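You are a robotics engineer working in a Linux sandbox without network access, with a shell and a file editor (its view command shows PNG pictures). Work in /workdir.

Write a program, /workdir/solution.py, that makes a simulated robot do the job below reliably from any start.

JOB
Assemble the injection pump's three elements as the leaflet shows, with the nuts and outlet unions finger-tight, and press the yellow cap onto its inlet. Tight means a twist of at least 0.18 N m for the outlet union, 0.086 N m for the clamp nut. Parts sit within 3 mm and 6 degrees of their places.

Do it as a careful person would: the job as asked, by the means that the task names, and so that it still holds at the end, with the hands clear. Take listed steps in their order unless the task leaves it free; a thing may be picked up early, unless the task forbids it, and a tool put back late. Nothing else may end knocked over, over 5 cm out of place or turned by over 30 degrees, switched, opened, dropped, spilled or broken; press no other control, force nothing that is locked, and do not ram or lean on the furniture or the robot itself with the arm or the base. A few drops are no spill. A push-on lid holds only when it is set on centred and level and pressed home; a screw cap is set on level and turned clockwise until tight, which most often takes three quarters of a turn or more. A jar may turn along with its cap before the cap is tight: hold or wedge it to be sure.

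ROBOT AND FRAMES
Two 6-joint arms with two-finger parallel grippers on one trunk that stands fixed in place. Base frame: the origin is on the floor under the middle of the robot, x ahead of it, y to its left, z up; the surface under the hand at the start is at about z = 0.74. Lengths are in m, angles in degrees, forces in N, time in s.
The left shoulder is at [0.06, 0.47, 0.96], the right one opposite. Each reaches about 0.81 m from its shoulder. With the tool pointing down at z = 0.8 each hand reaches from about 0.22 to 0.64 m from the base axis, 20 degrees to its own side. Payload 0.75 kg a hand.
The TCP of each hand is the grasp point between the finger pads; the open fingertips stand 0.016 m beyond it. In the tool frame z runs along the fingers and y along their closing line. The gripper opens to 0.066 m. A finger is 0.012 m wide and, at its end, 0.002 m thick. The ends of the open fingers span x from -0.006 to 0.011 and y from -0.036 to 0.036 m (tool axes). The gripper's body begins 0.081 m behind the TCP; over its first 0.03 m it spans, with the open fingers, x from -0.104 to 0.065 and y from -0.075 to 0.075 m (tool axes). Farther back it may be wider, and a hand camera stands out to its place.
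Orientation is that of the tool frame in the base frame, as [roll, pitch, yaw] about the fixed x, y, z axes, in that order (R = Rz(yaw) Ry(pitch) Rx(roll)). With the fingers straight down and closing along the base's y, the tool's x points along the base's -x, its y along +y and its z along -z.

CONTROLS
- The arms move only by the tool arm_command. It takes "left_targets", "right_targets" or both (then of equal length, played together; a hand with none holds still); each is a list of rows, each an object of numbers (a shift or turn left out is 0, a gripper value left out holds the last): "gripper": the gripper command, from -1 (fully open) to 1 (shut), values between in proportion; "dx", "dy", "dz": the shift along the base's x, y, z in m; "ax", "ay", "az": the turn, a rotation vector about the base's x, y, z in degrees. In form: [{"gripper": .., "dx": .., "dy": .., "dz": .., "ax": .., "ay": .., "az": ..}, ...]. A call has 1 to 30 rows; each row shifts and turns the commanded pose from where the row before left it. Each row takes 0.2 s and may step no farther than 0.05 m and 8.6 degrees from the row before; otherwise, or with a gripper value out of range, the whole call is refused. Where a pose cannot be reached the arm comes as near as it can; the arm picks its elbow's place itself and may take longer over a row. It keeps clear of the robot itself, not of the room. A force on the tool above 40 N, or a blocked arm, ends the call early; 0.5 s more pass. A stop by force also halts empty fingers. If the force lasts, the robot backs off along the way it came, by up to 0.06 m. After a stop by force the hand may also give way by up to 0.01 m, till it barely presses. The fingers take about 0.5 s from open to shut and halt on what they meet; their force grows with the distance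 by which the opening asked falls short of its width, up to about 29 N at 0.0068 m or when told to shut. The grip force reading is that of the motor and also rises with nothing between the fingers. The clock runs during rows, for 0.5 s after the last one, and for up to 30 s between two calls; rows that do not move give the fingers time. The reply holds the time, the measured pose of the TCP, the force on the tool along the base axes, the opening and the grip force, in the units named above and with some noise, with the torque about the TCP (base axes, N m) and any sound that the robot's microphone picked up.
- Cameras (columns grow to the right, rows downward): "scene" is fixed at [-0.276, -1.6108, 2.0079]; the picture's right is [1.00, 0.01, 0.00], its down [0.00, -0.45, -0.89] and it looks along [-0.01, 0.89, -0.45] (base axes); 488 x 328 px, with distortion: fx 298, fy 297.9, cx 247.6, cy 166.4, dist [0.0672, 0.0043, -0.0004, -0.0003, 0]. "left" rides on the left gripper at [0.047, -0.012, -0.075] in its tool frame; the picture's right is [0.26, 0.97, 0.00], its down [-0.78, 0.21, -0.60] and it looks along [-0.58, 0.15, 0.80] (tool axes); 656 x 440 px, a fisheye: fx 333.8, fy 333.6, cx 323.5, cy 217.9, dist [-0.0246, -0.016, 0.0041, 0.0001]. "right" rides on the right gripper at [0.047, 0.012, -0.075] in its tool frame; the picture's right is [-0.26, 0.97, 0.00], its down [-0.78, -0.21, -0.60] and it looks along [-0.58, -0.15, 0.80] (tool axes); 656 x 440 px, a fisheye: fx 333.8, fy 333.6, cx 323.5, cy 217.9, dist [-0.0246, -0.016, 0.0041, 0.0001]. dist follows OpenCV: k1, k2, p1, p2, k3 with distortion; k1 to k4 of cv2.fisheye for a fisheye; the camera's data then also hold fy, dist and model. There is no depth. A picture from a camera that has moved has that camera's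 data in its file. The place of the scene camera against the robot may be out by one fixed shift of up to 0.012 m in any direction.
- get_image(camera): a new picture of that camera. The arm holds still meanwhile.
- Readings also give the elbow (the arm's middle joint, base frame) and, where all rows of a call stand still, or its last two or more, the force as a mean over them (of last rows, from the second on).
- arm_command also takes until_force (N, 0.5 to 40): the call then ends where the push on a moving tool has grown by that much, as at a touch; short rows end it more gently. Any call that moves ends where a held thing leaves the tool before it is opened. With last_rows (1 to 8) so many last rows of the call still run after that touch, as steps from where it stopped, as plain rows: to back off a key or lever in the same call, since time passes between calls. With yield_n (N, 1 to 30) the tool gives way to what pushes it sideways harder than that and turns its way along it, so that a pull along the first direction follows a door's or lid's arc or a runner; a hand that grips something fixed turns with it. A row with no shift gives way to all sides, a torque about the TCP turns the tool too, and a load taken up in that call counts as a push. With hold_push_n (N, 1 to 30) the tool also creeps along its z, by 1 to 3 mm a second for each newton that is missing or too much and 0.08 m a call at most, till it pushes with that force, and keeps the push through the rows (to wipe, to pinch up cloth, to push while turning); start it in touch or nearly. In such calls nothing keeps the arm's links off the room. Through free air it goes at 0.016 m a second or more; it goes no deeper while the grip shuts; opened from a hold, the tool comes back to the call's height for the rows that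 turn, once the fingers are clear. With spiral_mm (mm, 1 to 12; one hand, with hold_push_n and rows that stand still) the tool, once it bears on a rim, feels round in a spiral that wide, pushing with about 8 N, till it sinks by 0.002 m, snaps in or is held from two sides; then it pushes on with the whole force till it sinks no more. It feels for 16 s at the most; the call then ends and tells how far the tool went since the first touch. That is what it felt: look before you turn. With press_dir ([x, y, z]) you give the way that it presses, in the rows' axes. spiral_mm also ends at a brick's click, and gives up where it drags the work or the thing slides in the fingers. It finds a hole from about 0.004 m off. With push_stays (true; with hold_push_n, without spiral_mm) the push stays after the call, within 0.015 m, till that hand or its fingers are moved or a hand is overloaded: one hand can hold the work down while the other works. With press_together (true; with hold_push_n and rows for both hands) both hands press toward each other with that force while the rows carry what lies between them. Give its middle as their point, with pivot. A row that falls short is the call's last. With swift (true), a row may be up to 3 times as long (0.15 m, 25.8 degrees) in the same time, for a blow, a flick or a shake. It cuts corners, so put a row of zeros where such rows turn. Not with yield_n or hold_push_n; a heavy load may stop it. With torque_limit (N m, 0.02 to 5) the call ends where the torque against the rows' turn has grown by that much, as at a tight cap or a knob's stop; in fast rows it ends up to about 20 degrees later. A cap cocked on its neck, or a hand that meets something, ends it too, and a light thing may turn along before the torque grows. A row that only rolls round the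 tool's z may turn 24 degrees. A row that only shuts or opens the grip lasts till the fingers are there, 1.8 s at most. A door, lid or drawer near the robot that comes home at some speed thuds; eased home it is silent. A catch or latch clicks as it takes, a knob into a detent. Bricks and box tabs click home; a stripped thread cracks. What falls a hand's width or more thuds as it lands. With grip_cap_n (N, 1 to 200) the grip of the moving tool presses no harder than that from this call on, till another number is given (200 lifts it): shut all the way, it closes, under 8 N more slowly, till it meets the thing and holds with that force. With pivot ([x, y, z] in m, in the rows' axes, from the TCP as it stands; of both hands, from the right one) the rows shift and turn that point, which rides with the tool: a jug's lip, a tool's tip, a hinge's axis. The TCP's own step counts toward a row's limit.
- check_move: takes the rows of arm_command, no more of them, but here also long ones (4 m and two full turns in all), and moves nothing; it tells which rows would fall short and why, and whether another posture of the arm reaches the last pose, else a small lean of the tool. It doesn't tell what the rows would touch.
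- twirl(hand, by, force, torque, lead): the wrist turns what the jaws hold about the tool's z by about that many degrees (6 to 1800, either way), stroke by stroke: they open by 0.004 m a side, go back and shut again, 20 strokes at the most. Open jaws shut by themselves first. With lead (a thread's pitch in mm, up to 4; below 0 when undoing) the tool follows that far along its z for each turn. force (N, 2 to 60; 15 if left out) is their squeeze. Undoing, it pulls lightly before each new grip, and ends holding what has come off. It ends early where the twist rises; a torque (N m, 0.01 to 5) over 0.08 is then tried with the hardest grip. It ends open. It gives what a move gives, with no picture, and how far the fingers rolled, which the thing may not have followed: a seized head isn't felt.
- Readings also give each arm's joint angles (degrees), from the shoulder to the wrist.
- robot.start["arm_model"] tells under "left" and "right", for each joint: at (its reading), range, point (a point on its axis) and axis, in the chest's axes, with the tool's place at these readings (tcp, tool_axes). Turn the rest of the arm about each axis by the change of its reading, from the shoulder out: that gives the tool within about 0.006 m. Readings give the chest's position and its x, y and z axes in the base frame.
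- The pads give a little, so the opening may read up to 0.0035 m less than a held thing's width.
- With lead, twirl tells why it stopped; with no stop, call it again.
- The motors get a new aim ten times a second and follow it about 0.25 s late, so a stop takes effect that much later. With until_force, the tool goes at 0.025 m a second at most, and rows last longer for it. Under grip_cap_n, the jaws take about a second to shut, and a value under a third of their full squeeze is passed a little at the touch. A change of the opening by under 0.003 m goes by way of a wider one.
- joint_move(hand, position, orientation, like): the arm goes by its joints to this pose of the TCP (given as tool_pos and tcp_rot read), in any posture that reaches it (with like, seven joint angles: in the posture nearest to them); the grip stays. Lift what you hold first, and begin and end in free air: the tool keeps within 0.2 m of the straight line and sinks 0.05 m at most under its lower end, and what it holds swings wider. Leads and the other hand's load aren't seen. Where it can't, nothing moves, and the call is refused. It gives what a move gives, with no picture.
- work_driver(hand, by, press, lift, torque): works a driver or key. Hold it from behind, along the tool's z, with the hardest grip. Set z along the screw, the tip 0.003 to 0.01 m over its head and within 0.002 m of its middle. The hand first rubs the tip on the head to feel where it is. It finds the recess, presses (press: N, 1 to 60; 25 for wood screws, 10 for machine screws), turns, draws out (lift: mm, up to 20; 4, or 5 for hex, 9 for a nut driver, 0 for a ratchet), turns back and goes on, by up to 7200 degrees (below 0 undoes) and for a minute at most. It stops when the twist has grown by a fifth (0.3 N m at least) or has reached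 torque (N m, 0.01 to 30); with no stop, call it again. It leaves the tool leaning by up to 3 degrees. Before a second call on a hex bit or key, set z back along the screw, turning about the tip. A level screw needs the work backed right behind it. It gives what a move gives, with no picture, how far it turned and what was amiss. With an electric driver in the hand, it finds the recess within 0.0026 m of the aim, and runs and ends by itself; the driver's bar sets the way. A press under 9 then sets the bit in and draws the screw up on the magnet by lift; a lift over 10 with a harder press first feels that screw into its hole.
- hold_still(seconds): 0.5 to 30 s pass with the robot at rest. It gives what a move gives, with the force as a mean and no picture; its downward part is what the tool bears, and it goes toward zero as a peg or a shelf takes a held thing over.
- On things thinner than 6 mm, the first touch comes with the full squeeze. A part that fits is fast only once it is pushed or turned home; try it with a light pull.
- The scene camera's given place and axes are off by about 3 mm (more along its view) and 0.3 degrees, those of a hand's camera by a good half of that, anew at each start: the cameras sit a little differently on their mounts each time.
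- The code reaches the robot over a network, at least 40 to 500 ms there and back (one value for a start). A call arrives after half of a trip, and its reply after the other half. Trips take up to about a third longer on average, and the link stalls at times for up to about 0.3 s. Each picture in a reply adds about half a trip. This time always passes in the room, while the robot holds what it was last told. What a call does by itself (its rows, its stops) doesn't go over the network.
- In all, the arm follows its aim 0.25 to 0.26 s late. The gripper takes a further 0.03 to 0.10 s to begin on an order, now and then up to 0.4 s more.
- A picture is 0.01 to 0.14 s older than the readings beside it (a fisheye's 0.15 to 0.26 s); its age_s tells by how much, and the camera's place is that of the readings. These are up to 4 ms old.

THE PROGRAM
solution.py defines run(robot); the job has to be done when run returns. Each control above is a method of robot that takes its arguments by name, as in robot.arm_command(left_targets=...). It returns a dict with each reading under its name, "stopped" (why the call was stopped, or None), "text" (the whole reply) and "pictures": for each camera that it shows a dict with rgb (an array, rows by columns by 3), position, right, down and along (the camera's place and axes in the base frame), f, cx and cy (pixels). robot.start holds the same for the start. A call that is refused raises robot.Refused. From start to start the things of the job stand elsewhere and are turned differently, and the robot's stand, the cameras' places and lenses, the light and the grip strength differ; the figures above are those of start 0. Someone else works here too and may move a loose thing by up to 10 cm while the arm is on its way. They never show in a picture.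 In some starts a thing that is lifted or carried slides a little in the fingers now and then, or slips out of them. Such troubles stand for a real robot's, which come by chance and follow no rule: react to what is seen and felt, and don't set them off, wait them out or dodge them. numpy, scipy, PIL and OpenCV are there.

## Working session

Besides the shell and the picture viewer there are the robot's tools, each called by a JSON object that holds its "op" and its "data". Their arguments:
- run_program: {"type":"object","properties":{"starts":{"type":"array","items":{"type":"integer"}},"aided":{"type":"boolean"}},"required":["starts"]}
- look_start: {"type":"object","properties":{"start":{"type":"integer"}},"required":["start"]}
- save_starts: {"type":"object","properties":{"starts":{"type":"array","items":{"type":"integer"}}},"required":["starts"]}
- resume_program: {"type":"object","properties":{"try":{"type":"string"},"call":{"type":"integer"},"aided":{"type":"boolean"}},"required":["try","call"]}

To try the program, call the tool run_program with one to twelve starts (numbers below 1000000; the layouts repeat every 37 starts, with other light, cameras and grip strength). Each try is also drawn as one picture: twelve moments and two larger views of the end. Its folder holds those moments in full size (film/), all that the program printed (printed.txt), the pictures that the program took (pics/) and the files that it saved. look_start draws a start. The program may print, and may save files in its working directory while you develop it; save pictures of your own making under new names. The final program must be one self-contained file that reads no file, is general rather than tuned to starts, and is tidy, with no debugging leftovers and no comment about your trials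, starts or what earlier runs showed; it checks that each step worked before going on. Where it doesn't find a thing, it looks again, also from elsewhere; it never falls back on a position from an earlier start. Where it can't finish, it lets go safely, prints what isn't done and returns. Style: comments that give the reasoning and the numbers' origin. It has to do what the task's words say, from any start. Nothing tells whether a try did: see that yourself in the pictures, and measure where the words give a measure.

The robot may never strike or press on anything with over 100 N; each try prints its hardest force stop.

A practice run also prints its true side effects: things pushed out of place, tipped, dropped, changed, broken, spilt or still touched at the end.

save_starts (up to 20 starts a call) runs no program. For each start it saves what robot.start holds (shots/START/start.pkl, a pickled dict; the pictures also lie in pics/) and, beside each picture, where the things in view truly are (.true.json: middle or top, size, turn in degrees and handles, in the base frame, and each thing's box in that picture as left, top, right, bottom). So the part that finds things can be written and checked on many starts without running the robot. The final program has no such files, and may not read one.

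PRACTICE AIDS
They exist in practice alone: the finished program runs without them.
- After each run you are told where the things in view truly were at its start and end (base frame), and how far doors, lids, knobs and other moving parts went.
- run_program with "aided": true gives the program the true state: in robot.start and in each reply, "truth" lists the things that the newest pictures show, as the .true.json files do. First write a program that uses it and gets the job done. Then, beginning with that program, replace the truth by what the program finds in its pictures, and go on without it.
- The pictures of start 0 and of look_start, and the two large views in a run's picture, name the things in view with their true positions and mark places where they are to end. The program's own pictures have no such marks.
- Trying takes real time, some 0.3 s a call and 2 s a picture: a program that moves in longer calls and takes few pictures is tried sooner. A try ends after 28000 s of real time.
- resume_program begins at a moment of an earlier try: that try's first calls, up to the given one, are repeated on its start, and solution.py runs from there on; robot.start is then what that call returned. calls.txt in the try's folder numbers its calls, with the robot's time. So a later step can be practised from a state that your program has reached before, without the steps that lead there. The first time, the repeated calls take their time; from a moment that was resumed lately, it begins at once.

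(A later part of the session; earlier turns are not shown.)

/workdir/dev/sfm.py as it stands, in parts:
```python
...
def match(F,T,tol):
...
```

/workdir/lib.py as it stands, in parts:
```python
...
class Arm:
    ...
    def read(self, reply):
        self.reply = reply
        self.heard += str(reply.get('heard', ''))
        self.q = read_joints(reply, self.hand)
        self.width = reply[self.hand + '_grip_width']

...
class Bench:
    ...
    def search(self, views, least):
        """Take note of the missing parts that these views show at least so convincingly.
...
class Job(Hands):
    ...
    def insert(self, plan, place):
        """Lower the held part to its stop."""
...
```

```bash
cd /workdir && cat > dev/endcheck.py <<'EOF'
import sys,glob,cv2,numpy as np,os
def pics(run):
    return sorted((int(os.path.basename(f).split('_')[0]),f) for f in glob.glob(run+'/pics/*.png') if not os.path.basename(f).startswith('000'))
def tile(f,label,box=(60,330,130,530),k=0.8):
    im=cv2.imread(f)[box[0]:box[1],box[2]:box[3]][::-1,::-1]
    im=cv2.resize(np.ascontiguousarray(im),None,fx=k,fy=k,interpolation=cv2.INTER_AREA)
    cv2.putText(im,label,(3,14),0,0.5,(0,255,255),1); return im
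if __name__=='__main__':
    rows=[]
    for run in sys.argv[2:]:
        P=pics(run); rows.append(np.hstack([tile(P[i][1],'%s #%d'%(run.split('start')[1],P[i][0]),(0,300,128,528)) for i in eval(sys.argv[1])]))
    cv2.imwrite('/workdir/pics/m1.png',np.vstack(rows))
EOF
python3 dev/endcheck.py "[-17,-9,-5,-1]" runs/049_start{64,68,74,77,81}; cp pics/m1.png pics/m2.png; python3 dev/endcheck.py "[-17,-9,-5,-1]" runs/049_start{84,88,89,92,99}
```

```text
(no output)
```

View /workdir/pics/m2.png

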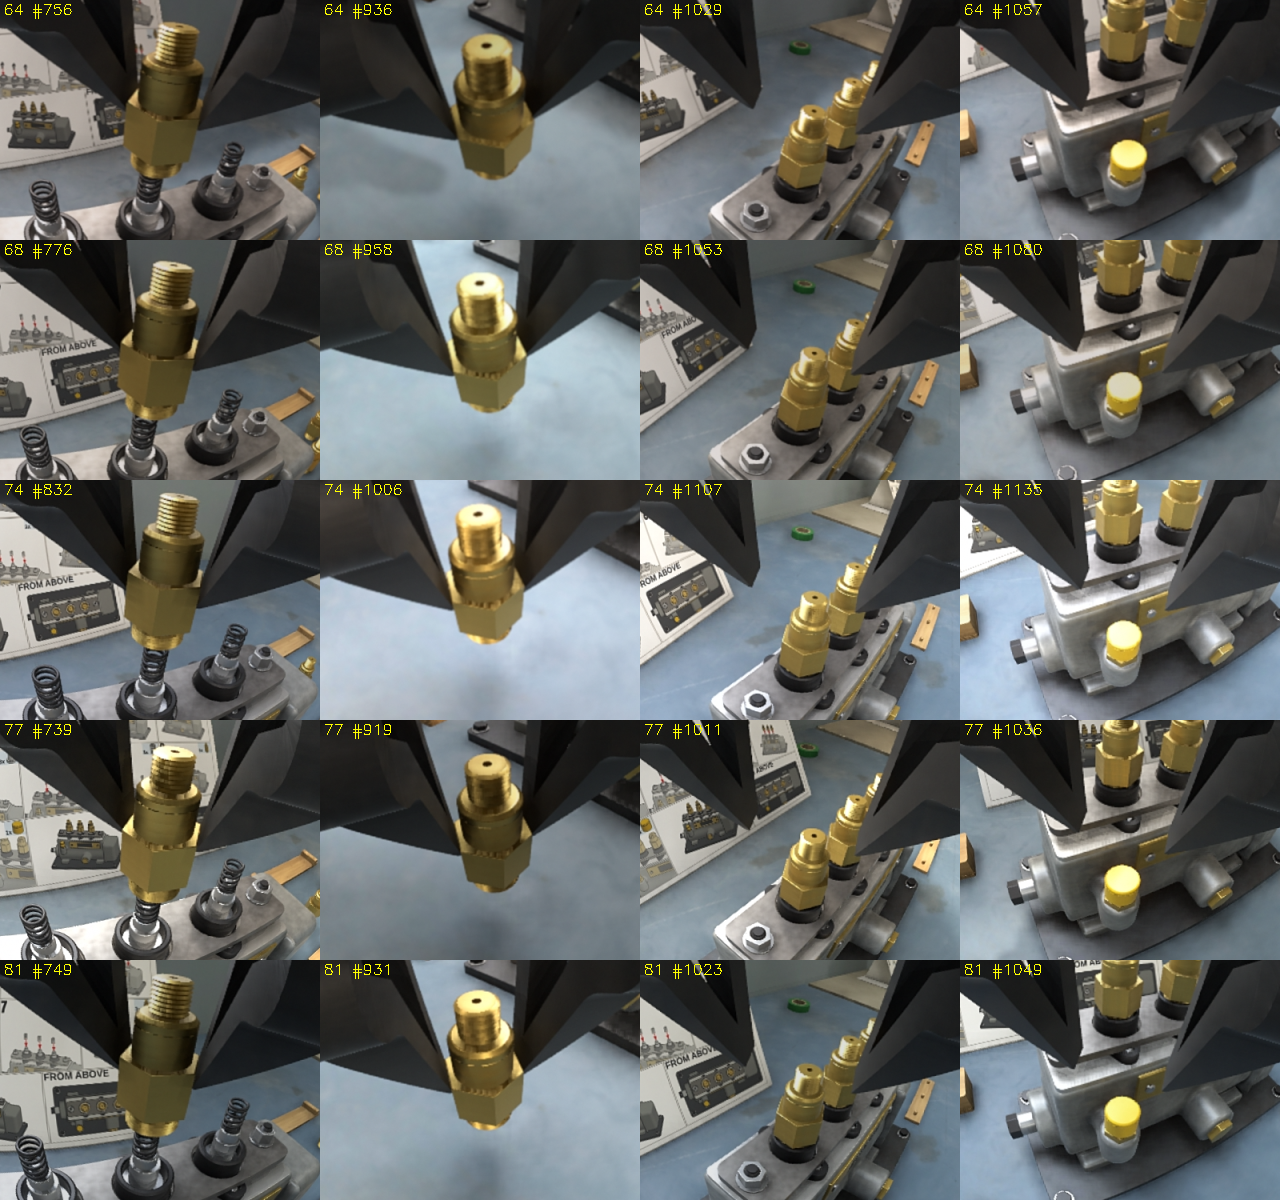

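```bash
cd /workdir && cat >> dev/endcheck.py <<'EOF'
EOF
cat > dev/endcheck2.py <<'EOF'
# the picture after each long run of calls without a picture (a thread run down), the one before the first union, and the last
import sys; sys.path.insert(0,'/workdir/dev')
from endcheck import *
rows=[]
for run in sys.argv[2:]:
    P=pics(run); k=[i for i in range(1,len(P)) if P[i][0]-P[i-1][0]>45]
    print(run,[P[i][0]-P[i-1][0] for i in k])
    k=k[:2]+[k[-3]-1]+k[-3:]+[len(P)-1]
    rows.append(np.hstack([tile(P[i][1],'%s #%d'%(run.split('start')[1],P[i][0]),(0,200,128,528) if j==2 else (0,200,228,428),0.8) for j,i in enumerate(k)]))
cv2.imwrite(sys.argv[1],np.vstack(rows))
EOF
python3 dev/endcheck2.py pics/m1.png runs/049_start{64,68,74,77,81};python3 dev/endcheck2.py pics/m2.png runs/049_start{84,88,89,92,99}
```

```text
runs/049_start64 [104, 99, 73, 72, 71]
runs/049_start68 [100, 101, 74, 77, 69]
runs/049_start74 [100, 97, 73, 70, 76]
runs/049_start77 [107, 102, 73, 75, 70]
runs/049_start81 [101, 99, 73, 75, 70]
runs/049_start84 [121, 101, 70, 73, 72]
runs/049_start88 [104, 99, 73, 71, 72]
runs/049_start89 [103, 95, 70, 71, 75]
runs/049_start92 [103, 104, 74, 75, 72]
runs/049_start99 [103, 96, 73, 70, 77]
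```

View /workdir/pics/m1.png

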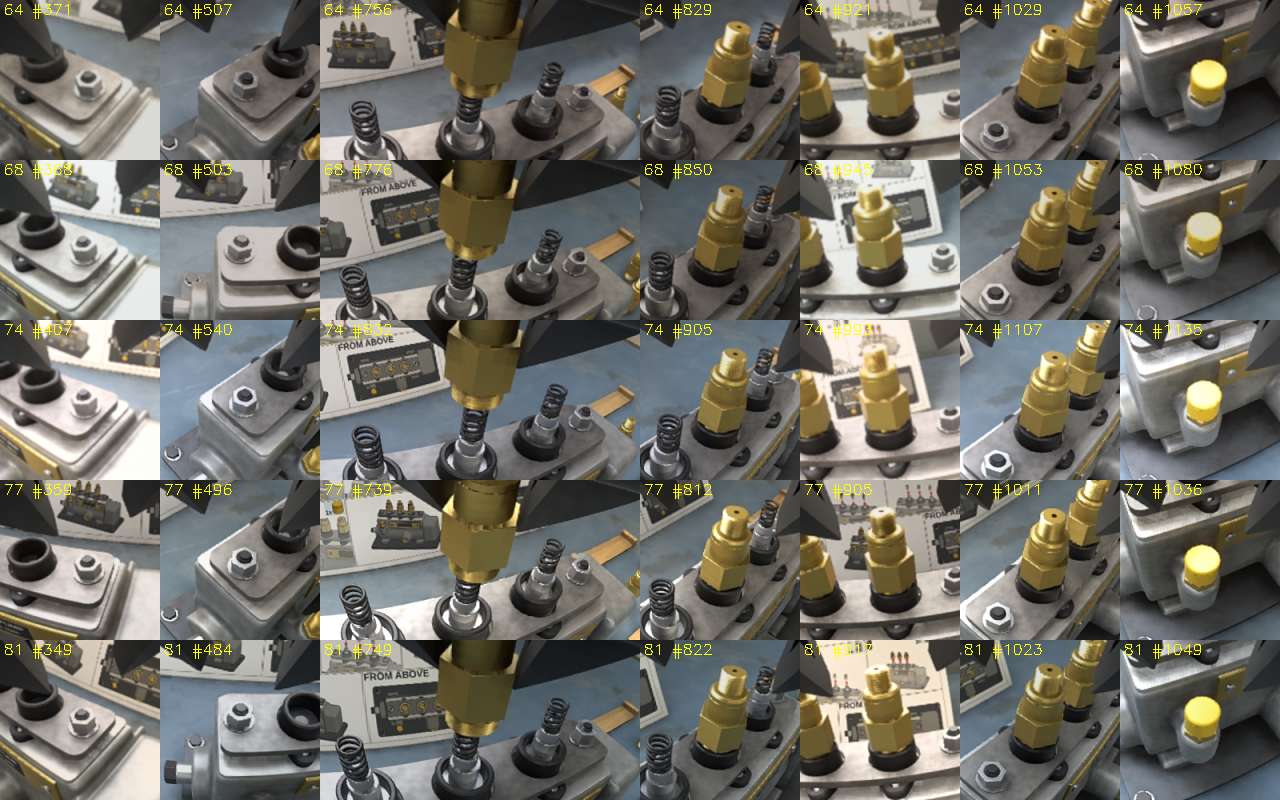

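View /workdir/pics/m2.png

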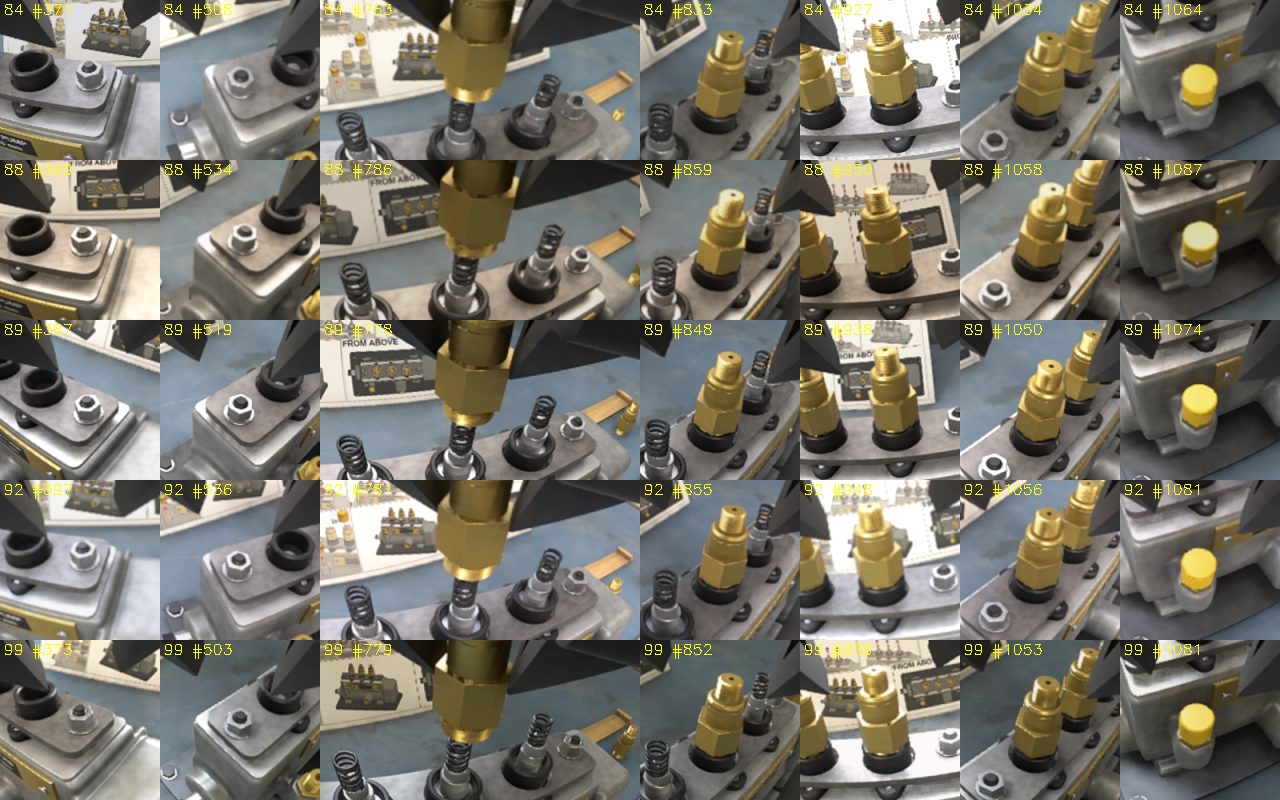

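```bash
cd /workdir && ls runs | tail -42 | tr '\n' ' '; python3 - <<'EOF'
import glob,re,numpy as np
for f in sorted(glob.glob('runs/045_*/notes.txt')):
    L=open(f).read().splitlines()
    out=[];cur=[]
    for l in L:
        m=re.search(r'   ~ (\S+) (\S+)',l)
        if m: cur.append((float(m[1]),float(m[2])))
        elif 'locate' in l and cur:
            c=np.array(cur); out.append('w%.1f+%.1f T%.2f>%.2f n%d'%(np.median(c[:-1,0]) if len(c)>1 else 0,c[-1,0]-c[-2,0] if len(c)>1 else 0,np.median(c[:-1,1]) if len(c)>1 else 0,c[-1,1],len(c))); cur=[]
    print(f.split('/')[1],' | '.join(out))
EOF
```

```text
045_start24 045_start25 045_start26 045_start27 045_start28 045_start29 045_start30 045_start31 046_start57 046_start58 046_start59 046_start60 046_start61 046_start62 046_start63 046_start65 047_start12 047_start14 047_start19 047_start2 047_start25 047_start28 047_start4 047_start9 048_start10 048_start17 048_start2 048_start25 048_start28 048_start3 048_start5 048_start7 049_start64 049_start68 049_start74 049_start77 049_start81 049_start84 049_start88 049_start89 049_start92 049_start99 045_start20 w13.0+1.2 T0.06>0.27 n13 | w13.2+0.5 T0.04>0.16 n6 | w25.5+1.5 T0.09>0.67 n9 | w25.7+1.7 T0.08>0.53 n9 | w25.5+1.5 T0.08>0.54 n9
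045_start21 w13.1+13.4 T0.03>0.31 n12 | w13.0+0.2 T0.07>0.34 n10 | w25.6+1.3 T0.08>0.59 n9 | w25.8+1.4 T0.08>0.62 n9 | w25.4+1.6 T0.06>0.71 n9
045_start22 w13.2+0.7 T0.04>0.22 n10 | w13.1+0.8 T0.07>0.27 n9 | w25.4+0.1 T0.06>0.58 n10 | w25.8+1.5 T0.10>0.61 n9 | w25.4+0.3 T0.05>0.46 n10
045_start23 w12.7+0.1 T0.05>0.31 n10 | w13.3+1.0 T0.08>0.38 n9 | w25.5+0.8 T0.08>0.83 n9 | w25.5+1.2 T0.10>0.71 n9 | w25.2+0.9 T0.07>0.76 n9
045_start24 w13.0+0.1 T0.06>0.32 n10 | w13.0+1.0 T0.10>0.37 n9 | w25.2+0.1 T0.08>0.44 n9 | w25.5+0.8 T0.10>0.77 n9 | w25.2+0.8 T0.08>0.89 n9
045_start25 w12.9+0.4 T0.05>0.39 n10 | w13.2+0.6 T0.08>0.36 n9 | w25.6+0.7 T0.06>0.76 n9 | w25.3+0.9 T0.08>0.78 n9 | w25.2+1.2 T0.06>0.75 n9
045_start26 w13.3+-0.2 T0.04>0.32 n10 | w12.8+0.4 T0.06>0.35 n9 | w25.4+1.1 T0.08>0.77 n9 | w25.6+0.8 T0.07>0.78 n9 | w25.5+1.0 T0.07>0.67 n9
045_start27 w13.1+0.5 T0.05>0.21 n10 | w13.2+1.5 T0.07>0.17 n9 | w25.4+2.4 T0.10>0.58 n9
045_start28 w13.0+0.4 T0.07>0.37 n10 | w13.5+0.1 T0.08>0.31 n8 | w25.6+1.0 T0.06>0.78 n9 | w25.7+0.7 T0.10>0.72 n9 | w25.5+0.5 T0.09>0.78 n9
045_start29 w12.8+0.0 T0.07>0.31 n10 | w13.2+0.7 T0.07>0.31 n9 | w25.6+0.6 T0.07>0.82 n9 | w25.3+0.8 T0.08>0.73 n9 | w25.7+0.5 T0.06>0.82 n9
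045_start30 w25.4+1.0 T0.07>0.78 n10 | w25.4+1.3 T0.07>0.77 n9 | w25.5+0.5 T0.06>0.75 n9
045_start31 w13.1+0.2 T0.04>0.32 n10 | w13.0+1.3 T0.09>0.27 n9 | w25.6+1.3 T0.08>0.63 n9 | w25.5+1.7 T0.07>0.70 n9
```

```bash
cd /workdir && for s in 74 92; do ls runs/049_start$s/pics | grep png | sort -n | tr '\n' ' ' | sed 's/\.png//g; s/_left/L/g; s/_right/R/g'; echo; done
```

```text
000L 000R 000_scene 007L 011L 014L 018L 021L 025L 028L 032L 035L 039L 043L 046L 051R 055R 058R 062R 065R 069R 072R 076R 079R 083R 086R 090R 098R 101R 112L 119L 128L 146L 150R 170L 174L 181L 188L 202L 206L 213L 220L 238L 243R 249R 253R 261R 271R 275R 279L 292R 296R 303R 307R 407R 410R 418R 422R 431L 438L 443L 540L 544L 552L 558L 569L 572L 579L 584L 598L 601L 608L 612L 622L 626L 634L 639L 649L 652L 660L 666L 679L 682L 689L 694L 702L 708R 715R 720R 730R 734R 745R 750R 757R 760R 763R 768L 775L 779L 788L 792R 798R 803R 813R 817L 826L 832L 905L 909R 916R 923R 993R 996R 1003R 1006R 1016L 1024L 1031L 1107L 1110L 1117L 1121L 1135L 
000L 000R 000_scene 007L 011L 014L 018L 021L 025L 028L 032L 036L 039L 043L 047L 052R 056R 059R 063R 066R 070R 073R 077R 081R 085R 089R 093R 105R 109R 121L 128L 137L 148L 152L 161L 168L 184L 188L 195L 202L 215L 221R 232R 236R 240L 254R 257R 268R 271R 274R 277R 281R 288R 294R 397R 400R 407R 411R 420L 427L 432L 536L 539L 545L 550L 561L 564L 571L 575L 586L 589L 597L 602L 611L 614L 621L 627L 635L 638L 645L 650L 662L 665L 671L 676L 684L 688R 696R 701R 710R 713R 722R 728R 740R 743R 749R 754R 762R 767L 775L 781L 855L 859R 866R 873R 948R 951R 959R 962R 971L 978L 984L 1056L 1059L 1065L 1069L 1081L 
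```

```bash
cd /workdir && grep -n -E "~|locate" runs/045_start20/notes.txt | awk -F: '{print}' | cut -c1-170 | grep -n "" | sed -n '36,56p;84,104p'
```

```text
36:146:288 ~ 1.04 13.00 0.0600 0.45 0.90 T-
37:147:290 ~ 0.83 13.00 0.0600 -0.18 0.67 T-
38:148:292 ~ 0.62 12.90 -0.13 1.06 0.76 T-
39:149:293    ~ 12.90 -0.0100
40:150:294    ~ 12.90 0.0700
41:151:295    ~ 12.90 0.0700
42:152:297 ~ 0.41 12.90 -0.0500 0.08 0.23 T-
43:153:298    ~ 13.00 0.0200
44:154:299    ~ 13.00 0.0400
45:155:300    ~ 13.00 0.08
46:156:302 ~ 0.20 12.90 0.14 -0.23 0.19 T-
47:157:303    ~ 13.00 0.0300
48:158:304    ~ 13.00 0.0300
49:159:305    ~ 13.00 0.19
50:160:307 ~ -0.0042 13.00 -0.0400 -0.12 0.31 T-
51:161:308    ~ 13.40 0.20
52:162:309    ~ 0.00 0.0100
53:164:311 ~ -0.21 14.30 -0.14 -4.19 0.37 T-
54:165:312    ~ 13.60 0.26
55:166:313    ~ 14.80 0.27
56:168:318 locate [-0.6 1.4 0.5 -0.4 -0.4 -1.9] 0.64 122 T-
84:224:412 ~ 1.87 13.30 0.0600 0.58 1.50 T[0.6 -0.5 0.7] y59 t0 z15
85:225:414 ~ 1.66 13.30 0.0700 0.31 1.21 T[0.6 -0.5 0.7] y-1 t0 z14
86:226:416 ~ 1.45 13.30 0.0400 -0.60 1.05 T[0.6 -0.5 0.7] y-61 t0 z14
87:227:418 ~ 1.25 13.30 0.0700 0.32 1.35 T[0.6 -0.5 -0.3] y-121 t0 z14
88:228:420 ~ 1.04 13.30 0.0300 0.0127 1.19 T[0.6 -0.5 -0.3] y180 t0 z14
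89:229:422 ~ 0.83 13.30 0.0300 0.22 1.18 T[0.6 -0.5 -0.3] y119 t0 z14
90:230:424 ~ 0.62 13.30 0.0100 -0.49 1.07 T[0.6 -0.5 -0.3] y119 t0 z14
91:231:425    ~ 13.20 0.0400
92:232:426    ~ 13.20 0.0200
93:233:427    ~ 13.20 0.0600
94:234:429 ~ 0.41 13.40 -0.0700 0.0405 1.32 T[0.6 -0.5 -0.3] y59 t0 z13
95:235:430    ~ 13.00 0.0600
96:236:431    ~ 13.00 0.0400
97:237:432    ~ 13.50 0.16
98:239:437 locate [-0.2 0.0 1.1 -1.0 -0.3 3.2] 0.77 131 T[0.9 -0.9 -0.8] y1 t0 z13
99:257:461 locate [0.0 0.1 0.3 0.3 -0.4 0.0] 0.78 73 T[0.2 -0.4 -1.3] y-111 t0 z11
100:276:485 locate [0.2 0.0 0.2 -0.2 0.3 0.0] 0.81 80 T[0.0 -0.6 -1.3] y-154 t0 z11
101:298:514 locate [-0.1 -0.2 -0.1 -0.1 -0.1 0.0] 0.74 74 T[0.0 -0.8 -1.0] y-29 t0 z11
102:317:539 locate [0.1 0.1 0.5 -0.6 -0.7 0.0] 0.72 61 T[1.2 -2.0 -2.0] y-75 t0 z19
103:335:562 locate [-0.1 -0.3 0.5 -0.2 -0.2 0.0] 0.72 59 T[0.4 -1.2 -0.7] y-73 t0 z19
104:355:587 locate [0.1 0.2 0.1 -0.3 -0.1 0.0] 0.67 61 T[1.6 -1.2 -0.4] y-151 t0 z19
```

```bash
cd /workdir && python3 - <<'EOF'
import glob,re,numpy as np
free={13:[],25:[]}
for f in sorted(glob.glob('runs/04[3-8]_*/notes.txt')):
    L=open(f).read().splitlines()
    cur=[];w=None;out=[]
    for l in L:
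        m=re.search(r'   ~ (\S+) (\S+)',l)
        m2=re.match(r'\S+ +(\S+ +)?~ (\S+) (\S+)',l)
        if m:
            cur.append((float(m[1])-w,float(m[2]))); w=min(w,float(m[1]))
        elif '~ ' in l:
            w=float(l.split('~ ')[1].split()[1])
        elif 'locate' in l and cur:
            c=np.array(cur); k=13 if w<20 else 25
            free[k]+=list(c[:-1]); 
            if k==13: out.append(' '.join('%.1f/%.2f'%tuple(x) for x in c[-3:])+' n%d'%len(c))
            cur=[]
    if out: print(f.split('/')[1],'  |  '.join(out))
for k in free:
    c=np.array(free[k]); print(k,len(c),np.percentile(c[:,0],[50,90,99,100]),np.percentile(c[:,1],[1,50,90,99,100]))
EOF
```

```text
043_start43 0.0/0.11 0.1/0.17 0.7/0.29 n11  |  0.0/0.13 0.0/0.22 0.3/0.38 n10
043_start44 -0.9/0.12 -12.0/-0.04 -0.4/0.35 n14  |  0.1/0.09 0.1/0.22 0.1/0.33 n10
043_start45 0.0/0.08 0.0/0.17 0.1/0.35 n10  |  0.0/0.14 0.1/0.25 0.4/0.41 n10
043_start46 0.0/0.01 0.0/0.14 0.6/0.35 n10  |  0.0/0.14 0.1/0.20 -0.1/0.36 n10
043_start47 0.0/0.18 0.4/0.25 1.5/0.08 n11  |  0.0/0.20 0.1/0.25 1.2/0.22 n9
043_start48 0.0/0.17 -12.8/-0.03 0.0/0.39 n11  |  0.0/0.15 0.1/0.26 0.8/0.34 n9
043_start49 0.0/0.05 0.0/0.17 0.3/0.34 n10  |  0.0/0.17 0.0/0.16 0.1/0.31 n9
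043_start50 0.0/0.02 0.0/0.16 0.0/0.35 n10  |  0.0/0.09 0.1/0.21 0.0/0.37 n10
043_start51 0.0/0.13 0.0/0.28 -12.8/-0.03 n11  |  0.5/0.32 n1  |  0.0/0.20 0.1/0.28 1.6/0.32 n9
043_start52 -0.1/-0.03 0.2/0.17 0.9/0.19 n10  |  0.0/0.19 0.1/0.26 1.4/0.20 n9
043_start54 0.0/0.06 0.0/0.13 -0.3/0.36 n10  |  0.0/0.14 0.0/0.20 -0.1/0.35 n10
045_start20 -13.0/0.01 -0.7/0.26 1.2/0.27 n13  |  -0.4/0.06 0.0/0.04 0.5/0.16 n6
045_start21 0.2/0.22 -13.2/0.00 -0.6/0.31 n12  |  0.0/0.14 0.3/0.21 0.2/0.34 n10
045_start22 0.0/0.04 0.0/0.13 0.7/0.22 n10  |  0.0/0.16 0.3/0.25 1.1/0.27 n9
045_start23 0.0/0.04 0.0/0.18 0.2/0.31 n10  |  0.0/0.16 0.1/0.23 1.1/0.38 n9
045_start24 0.0/0.07 0.0/0.16 0.1/0.32 n10  |  0.0/0.20 0.1/0.25 1.1/0.37 n9
045_start25 0.0/0.00 0.0/0.16 0.4/0.39 n10  |  0.0/0.15 0.1/0.24 0.7/0.36 n9
045_start26 0.0/0.04 0.0/0.14 0.0/0.32 n10  |  0.1/0.13 0.1/0.21 0.5/0.35 n9
045_start27 0.0/0.03 0.0/0.13 0.5/0.21 n10  |  0.0/0.19 0.3/0.25 1.8/0.17 n9
045_start28 0.0/0.07 0.0/0.20 0.4/0.37 n10  |  0.0/0.13 0.0/0.15 0.1/0.31 n8
045_start29 0.0/0.07 0.0/0.16 0.0/0.31 n10  |  0.0/0.18 0.1/0.24 0.8/0.31 n9
045_start31 0.0/0.03 0.0/0.18 0.2/0.32 n10  |  0.0/0.20 0.1/0.21 1.4/0.27 n9
13 390 [0.  0.1 0.3 0.4] [-0.0211  0.06    0.171   0.26    0.3   ]
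25 524 [0.  0.  0.3 0.4] [-0.01   0.08   0.217  0.3    0.35 ]
```

```bash
cd /workdir && cat > dev/thirds.py <<'EOF'
import sys,re
for run in sys.argv[1:]:
    s=''.join({'joint_move':'j','arm_command':'a','get_image':'I'}.get(l.split()[3],'?') for l in open(run+'/calls.txt') if len(l.split())>3)
    out=[]
    for m in re.finditer(r'((?:ja){12,})([ja]*)I',s):
        tail=m[2]; out.append('%d+%s'%(len(m[1])//2,'.'.join(str(len(x)) for x in ('a'+tail).split('j'))))
    print(run,'  '.join(out))
EOF
python3 dev/thirds.py runs/049_* runs/045_start2[0-2]; python3 - <<'EOF'
import glob,re,numpy as np
D=[];T=[]
for f in sorted(glob.glob('/workdir/runs/04[3-8]_*/notes.txt')):
    cur=[]
    for l in open(f):
        if '~ ' in l and '   ~' not in l:
            h,w,t=map(float,l.split('~ ')[1].split()[:3])
            if h>0.63 and w<20: cur.append((w,t))
        elif 'locate' in l and cur:
            c=np.array(cur); D+=list(c[:,0]-np.median(c[:,0])); T+=list(c[:,1]); cur=[]
print(len(D),np.percentile(D,[0,0.1,1,50,99,99.9,100]),np.percentile(T,[0,1,50,90,99,99.9,100]))
EOF
```

```text
runs/049_start64 34+4.4.4.2.2.0  34+4.4.4.2.0  22+4.4.4.2.0  22+4.4.4.2.0  22+4.4.4.2.0
runs/049_start68 34+4.4.4.2.2.0  34+4.4.4.2.2.0  22+4.4.4.2.0  22+4.4.4.2.0  22+4.4.4.2.0
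runs/049_start74 34+4.4.4.2.2.0  34+4.4.4.2.0  22+4.4.4.2.0  22+4.4.4.2.0  22+4.4.4.2.0
runs/049_start77 34+4.4.4.3.2.0  34+4.4.4.2.0  22+4.4.4.2.0  22+4.4.4.2.0  22+4.4.4.2.0
runs/049_start81 34+4.4.4.2.2.0  34+4.4.4.2.2.0  22+4.4.4.2.0  22+4.4.4.2.0  22+4.4.4.2.0
runs/049_start84 34+4.4.4.3.3.3.3.3.2.0  34+4.4.4.3.2.0  22+4.4.4.2.0  22+4.4.4.2.0  22+4.4.4.2.0
runs/049_start88 34+4.4.4.3.2.0  34+4.4.4.2.0  22+4.4.4.2.0  22+4.4.4.2.0  22+4.4.4.2.0
runs/049_start89 34+4.4.4.2.2.0  34+4.4.4.2.0  22+4.4.4.2.0  22+4.4.4.2.0  22+4.4.4.2.0
runs/049_start92 34+4.4.4.3.2.0  34+4.4.4.3.2.0  22+4.4.4.2.0  22+4.4.4.2.0  22+4.4.4.2.0
runs/049_start99 34+4.4.4.2.2.0  34+4.4.4.2.0  22+4.4.4.2.0  22+4.4.4.2.0  22+4.4.4.2.0
runs/045_start20 34+4.4.4.3.3.2.0  34+4.4.2.0  22+4.4.4.2.0  22+4.4.4.2.0  22+4.4.4.2.0
runs/045_start21 34+4.4.4.3.2.2.0  34+4.4.4.2.2.0  22+4.4.4.2.0  22+4.4.4.2.0  22+4.4.4.2.0
runs/045_start22 34+4.4.4.2.2.0  34+4.4.4.2.0  22+4.4.4.2.2.0  22+4.4.4.2.0  22+4.4.4.2.2.0
1452 [-0.5    -0.5    -0.3     0.      0.3     0.5549  0.8   ] [-0.07    -0.01     0.06     0.1      0.12     0.14549  0.16   ]
```

```bash
cd /workdir && cat > dev/show.py <<'EOF'
import sys; sys.path.insert(0,'/workdir/dev')
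from endcheck import *
ims=[]
for a in sys.argv[1:]:
    run,ns=a.split(':'); P=dict(pics('/workdir/runs/'+run))
    for n in ns.split(','):
        if n.endswith('f'): ims.append(tile(P[int(n[:-1])],'%s #%s'%(run.split('start')[1],n),(0,440,35,622),320/587))
        else: ims.append(tile(P[int(n)],'%s #%s'%(run.split('start')[1],n),(0,240,168,488),1))
ims=[cv2.resize(i,(320,240)) for i in ims]
while len(ims)%4: ims.append(ims[0]*0)
cv2.imwrite('/workdir/pics/m1.png',np.vstack([np.hstack(ims[i:i+4]) for i in range(0,len(ims),4)]))
EOF
python3 dev/show.py 049_start74:734,745,750,757,760,768,779,788 049_start92:257,268f,281,288 049_start99:237,664,676,684
```

```text
(no output)
```

View /workdir/pics/m1.png

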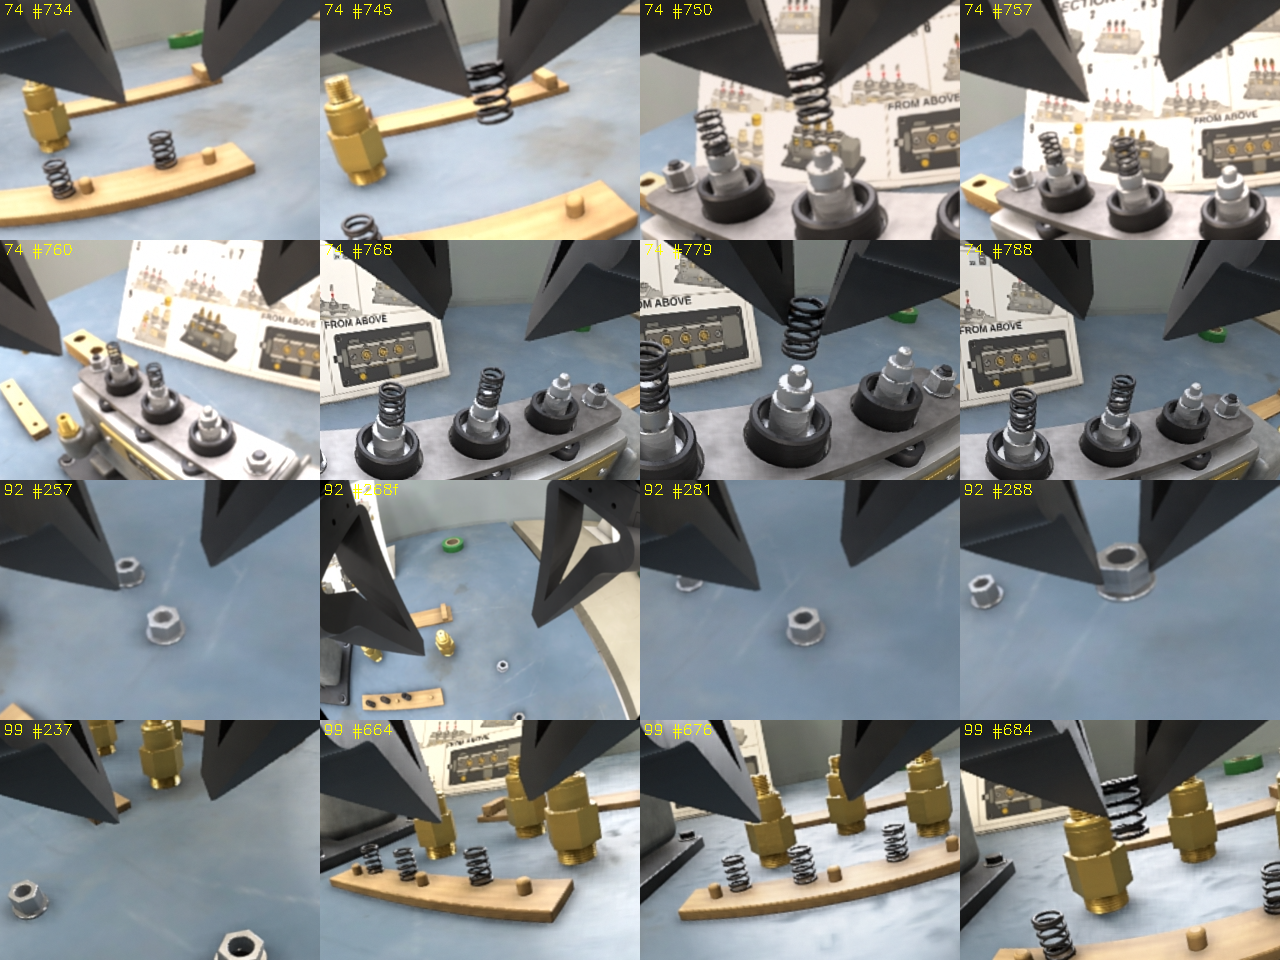

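```bash
cd /workdir && grep -H "slipped" runs/0[34]*/printed.txt | cut -c1-160 | grep -v -E "^runs/04[78]" | head -40; cat src/50_bench.py | grep -v "^\s*note("
```

```text
runs/040_start13/printed.txt:barrel at y = 50 mm: the barrel slipped out
runs/040_start16/printed.txt:barrel at y = -50 mm: the barrel slipped out
runs/040_start16/printed.txt:barrel at y = -50 mm: the barrel slipped out
runs/040_start16/printed.txt:barrel at y = 0 mm: the barrel slipped out
runs/040_start38/printed.txt:outlet union at y = -50 mm: the outlet union slipped out
runs/040_start40/printed.txt:barrel at y = -50 mm: the barrel slipped out
runs/042_start13/printed.txt:barrel at y = -50 mm: the barrel slipped out
runs/042_start13/printed.txt:barrel at y = -50 mm: the barrel slipped out
runs/042_start13/printed.txt:clamp plate: the clamp plate slipped out
runs/042_start38/printed.txt:barrel at y = 50 mm: the barrel slipped out
runs/042_start38/printed.txt:outlet union at y = 50 mm: the outlet union slipped out
runs/042_start6/printed.txt:outlet union at y = 0 mm: the outlet union slipped out
runs/043_start53/printed.txt:clamp plate: the clamp plate slipped out
runs/044_start52/printed.txt:barrel at y = -50 mm: the barrel slipped out
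runs/045_start24/printed.txt:clamp plate: the clamp plate slipped out
runs/045_start27/printed.txt:valve seat at y = 0 mm: the valve seat slipped out
runs/045_start28/printed.txt:delivery valve at y = -50 mm: the delivery valve slipped out
runs/045_start30/printed.txt:clamp plate: the clamp plate slipped out
runs/045_start31/printed.txt:valve seat at y = 0 mm: the valve seat slipped out
# ---------------------------------------------------------------- the bench: what stands where, and ways between

def room(points, bodies, enough, floor=TABLE):
    """Per set of points (last axes: points, xyz), the distance to the table or the nearest body, up to enough."""
    flat = points.reshape(-1, 3)
    least = np.minimum(points[..., 2] - floor, enough).ravel()
    low, high = flat.min(0), flat.max(0)
    for prisms, placed in bodies:
        axis = placed[:3, 2]
        for prism in prisms:
            if isinstance(prism, Mark):
                continue
            middle = apply(placed, [*prism.at, (prism.low + prism.high) / 2])
            reach = (prism.high - prism.low) / 2 * np.abs(axis) + prism.extent * np.sqrt(1.0001 - axis ** 2) + enough
            if np.all((low - reach < middle) & (middle < high + reach)):
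                near = np.flatnonzero(flat[:, 2] < middle[2] + reach[2])
                near = near[np.all(np.abs(flat[near] - middle) < reach, axis=1)]
                least[near] = np.minimum(least[near], prism.distance(apply(inverse(placed), flat[near])))
    return least.reshape(points.shape[:-1]).min(-1)


def comfortable(q, slack=0):
    """Whether a posture keeps off the joint stops, the straight elbow and the straight wrist."""
    return q is not None and bool(np.all((q + slack > np.radians([-160, -95, 33, -165, 12, -165]))
                                         & (q - slack < np.radians([160, 67, 170, 165, 120, 165]))))


def bulges(arm, midway):
    """Joint angles to add halfway along a swing, from the lowest arc to the highest.

    A held part goes round things on the robot's side rather than over them, so that it would not fall far."""
    inward = -rot_z(bearing(arm.hand, forward(arm.hand, midway)[:3, 3]))[:, 0]
    tuck = np.r_[0, np.linalg.lstsq(jacobian(arm.hand, midway)[:3, 1:3], inward, rcond=None)[0], 0, 0, 0]
    ways = [0] + [way for way in np.array([50, 100, 150]) * MM if arm.held and comfortable(midway + way * tuck)]
    return [way * tuck - rise * DEG * np.eye(6)[1] for rise in (0, 2, 4, 7, 10, 15, 21, 28) for way in ways]


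def facing(target, heading, lean, roll, distance):
    """A tool pose from which the camera sees the target just below the fingertips."""
    axes = leaning(heading, lean) @ rot_z(roll)
    return pose(target - axes @ (distance * rot_y(-18 * DEG)[:, 2] + [0.047, 0, -0.075]), axes)


class Bench:
    """What the robot knows of the table, and moves that keep clear of it all."""

    def __init__(self, robot):
        self.arms = {hand: Arm(robot, hand) for hand in HANDS}
        self.calibration = Calibration(self.arms.values())
        self.loose = []
        self.layout = []                # the parts as they were laid out, which tells where their holders are
        self.first_views = []           # the table as it was before the work
        self.unfound = {}               # what the last hunt left missing
        self.refuted = []               # parts that a search gave, but that a close look did not find
        self.misses = []                # grips that failed: arm and tool pose
        self.built = {}                 # per place on the pump, the part there with its pose in the pump's frame
        self.assembly = PUMP            # the pump with these, as one shape
        self.focus = np.array([0.5, 0, TABLE])      # where the work last was, and a search begins

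    @property
    def pump(self):
        return self.calibration.pump

    def record(self, place, part):
        """Note the part at a place, or None. Only those that fit snugly give edges to go by."""
        self.built = {where: what for where, what in {**self.built, place: part}.items() if what}
        self.assembly = PUMP + [prism.moved(each.pose, plain=each.kind not in (BARREL, SEAT))
                                for each in self.built.values() for prism in each.kind.shape]

    def bodies(self, *but):
        """Shape and pose of all that can be in the way, but for these loose parts."""
        return ([(TRUNK, np.eye(4))] + ([] if self.pump is None else [(self.assembly, self.pump)])
                + [(part.kind.holder, part.pose) for part in self.layout]
                + [(part.kind.shape, part.pose) for part in self.loose if part not in but])

    def room_along(self, arm, tools, opening):
        points = gripper_points(round(opening, 3))
        if arm.held:
            points = np.vstack([points, apply(arm.held.pose, arm.held.kind.points)])
        return room(np.array([apply(tool, points) for tool in tools]), self.bodies(), 30 * MM)

    def use(self, hand):
        """The arm of this hand, once the other one is out of its way."""
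        self.park(self.other(self.arms[hand]))
        return self.arms[hand]

    def other(self, arm):
        return self.arms[HANDS[arm.hand == 'left']]

    def park(self, arm):
        if not arm.parked:
            self.travel(arm, pose(SHOULDER[arm.hand] * [0, 0.9, 0] + [0.28, 0, TABLE + 0.29], leaning(0, 0)))
            arm.parked = True

    def travel(self, arm, tool, opening=None):
        """Swing to a pose by the joints, in as low an arc as clears everything."""
        goal, start, arcs = arm.path_for([tool])[0], arm.q, []
        for bulge in bulges(arm, (start + goal) / 2):
            sweep = np.abs(goal - start).max() + 2 * np.abs(bulge).max()
            share = eased(int(sweep / ((4.5 if arm.held else 6) * DEG)) + 4)[:, None]
            across = share ** 2 * (3 - 2 * share) if bulge.any() else share
            path = start + across * (goal - start) + np.sin(np.pi * share) * bulge
            tools = [arm.tool_at(q, arm.errors) for q in np.vstack([start, path])]
            free = self.room_along(arm, tools, max(arm.width, opening or 0))
            places = np.array([each[:3, 3] for each in tools])
            # 25 mm of room for the arm's lag, except near the ends, where it moves slowly.
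            needed = np.minimum.reduce([free[end] - 2 * MM + 0.2 * np.linalg.norm(places - places[end], axis=1)
                                        for end in (0, -1)])
            arcs.append(((free - np.minimum(needed, 25 * MM)).min(), path))
            if arcs[-1][0] >= 0:
                break
        spare, path = max(arcs, key=lambda arc: arc[0])
        higher = lifted(arm.tool, 50 * MM)
        if spare < 0 and higher[2, 3] < TABLE + 0.2 and comfortable(arm.joints_for(higher)):
            arm.glide(higher)
            return self.travel(arm, tool, opening)
        arm.opening, arm.trim = arm.opening if opening is None else opening, np.zeros(6)
        arm.follow(path)

    def survey_poses(self, hand, shifted=False):
        """Views from 0.2 m over the arm's side of the table: high enough for the tallest thing."""
        side = -MIRROR[hand]
        spots = [(0.38, 0.22, 0), (0.38, 0.39, 0), (0.48, 0.39, 5), (0.58, 0.39, 12), (0.58, 0.22, 15), (0.48, 0.21, 5)]
        if shifted:
            spots = [(0.33, 0.08, 0), (0.28, 0.14, -15), (0.28, 0.38, -15), (0.33, 0.3, 0), (0.42, 0.49, 0),
                     (0.56, 0.48, 10), (0.62, 0.31, 20), (0.52, 0.3, 5)]
        return [pose([x, side * y, TABLE + 0.21], leaning(0, lean * DEG)) for x, y, lean in spots]

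    def pictures(self, arm, tools):
        views = []
        for tool in tools:
            self.travel(arm, tool, FULL_OPENING)
            views.append(arm.look())
        return views

    def sight_pump(self, arm, view):
        """Calibrate on one more picture of the bare pump."""
        view.camera = arm.tool_at(view.q, arm.errors) @ arm.mount
        fit = spot_pump(view, self.pump)
        if fit:
            self.calibration.add(arm, view, fit)
            self.calibration.solve(afresh=True)
        return bool(fit)

    def calibrate(self, hand):
        """Survey one side of the table and calibrate that arm on the pump. Gives the survey's views."""
        arm, side = self.use(hand), -MIRROR[hand]
        views = self.pictures(arm, self.survey_poses(hand))
        if not arm.measure_mount(views):
            views += self.pictures(arm, self.survey_poses(hand, shifted=True))
            arm.measure_mount(views)
        views += self.pictures(arm, [pose([0.38, 0.07 * side, TABLE + 0.23], leaning(0, 0))])
        for x, y, heading in ((0.47, 0.1, -15), (0.4, 0.05, -30), (0.5, 0.25, -10), (0.45, -0.02, -45)):
            if self.pump is None:
                tool = pose([x, y * side, TABLE + 0.28], leaning(heading * side * DEG, 27 * DEG))
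                self.sight_pump(arm, self.pictures(arm, [tool])[0])
        if self.pump is None:
            raise Trouble('the pump was not found')
        # Widely different wrist postures tell the joints' offsets apart.
        middle, missed, seen = self.pump[:3, 3], [], 0
        for swing, lean, roll in ((0, 35, -35), (28, 44, 0), (-18, 46, -10), (-25, 38, 30),
                                  (15, 38, 30), (10, 42, -20)):
            tool = facing(middle, bearing(hand, middle) + side * swing * DEG, lean * DEG, side * roll * DEG, 0.215)
            if seen < 4 and comfortable(arm.joints_for(tool)):
                missed += self.pictures(arm, [tool])
                # A picture that gave nothing may do so now that the camera's pose is known better.
                left = [view for view in missed[::-1] if not self.sight_pump(arm, view)]
                seen, missed = seen + len(missed) - len(left), left
        if seen < 3:
            raise Trouble('the %s arm could not be calibrated on the pump' % hand)
        return views

    def survey(self):
        views = {hand: self.calibrate(hand) for hand in HANDS}
        for hand, arm in self.arms.items():
            for view in views[hand]:
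                view.camera = arm.tool_at(view.q, arm.errors) @ arm.mount
        self.search(views['left'] + views['right'], 0)
        self.hunt()
        self.first_views = views['left'] + views['right']

    def missing(self):
        """Per kind, how many parts are unaccounted for."""
        known = [*self.loose, *self.built.values(), *(arm.held for arm in self.arms.values() if arm.held)]
        counts = {kind: kind.count - sum(part.kind is kind for part in known) for kind in KINDS}
        return {kind: count for kind, count in counts.items() if count > 0}

    def doubt(self, part):
        """What speaks against a find: a close look refuted it, or its edges were there from the first."""
        def among(parts):
            return sum(old.kind is part.kind and np.linalg.norm(old.middle - part.middle) < 8 * MM for old in parts)

        views = [] if among(self.layout) else nearest(self.first_views, part.middle)
        before = resting_fit(views, part, [(PUMP_BODY, self.pump)]).match
        # Stubby parts look much the same any way up, above all in silhouette, and far more often they are upright.
        unusual = (0.1 * (tilt_of(part.pose) > 135 * DEG and part.kind is not CAP)
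                   + {SEAT: 0.12, NUT: 0.35}.get(part.kind, 0) * gleams(part.kind, part.pose[:3, 2]))
        return 0.15 * among(self.refuted) + max(before - 0.2, 0) + unusual

    def gone(self, part, views):
        """Whether the views show that a part has left its spot. In place it matches by 0.5 or more."""
        near = [view for view in nearest(views, part.middle) if np.linalg.norm(view.camera[:3, 3] - part.middle) < 0.4]
        fit = resting_fit(near, part, self.bodies(part))
        return fit.count >= 30 and fit.match < 0.4

    def search(self, views, least):
        """Take note of the missing parts that these views show at least so convincingly.

        At first all are as they were laid out; later they may have fallen."""
        scan = Scan(views, self.pump)
        # What falls may knock others aside.
        self.loose = [part for part in self.loose if not self.gone(part, views)]
        for part in self.loose:
            scan.claim(part)
        for kind, count in self.missing().items():
            found = [(rating - self.doubt(part), part, laid_out) for rating, part, laid_out
                     in scan.candidates(kind, kind.stances if self.first_views else kind.stances[:1], count)]
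            for rating, part, laid_out in sorted(found, key=lambda entry: -entry[0]):
                if rating > least and kind in self.missing() and scan.claim(part, kind.holder * laid_out):
                    self.loose.append(part)
                    self.layout += [Part(kind, part.pose)] * (not self.first_views)

    def hunt(self):
        """Look for what is missing in ever more pictures, beginning where the work last was.

        Until the whole table has been seen, only a clear find counts."""
        posts = [(hand, tool) for hand in HANDS for tool in self.survey_poses(hand) + self.survey_poses(hand, True)]
        posts.sort(key=lambda post: np.linalg.norm(post[1][:2, 3] - self.focus[:2] + [0.04, 0]))
        views = []
        for batch, least in ((posts[:4], 0.68), (posts[4:12], 0.58), (posts[12:], 0.42)):
            if self.missing():
                for hand, tool in sorted(batch, key=lambda post: post[0]):
                    views += self.pictures(self.use(hand), [tool])
                self.search(views, least)
        self.unfound = self.missing()
```

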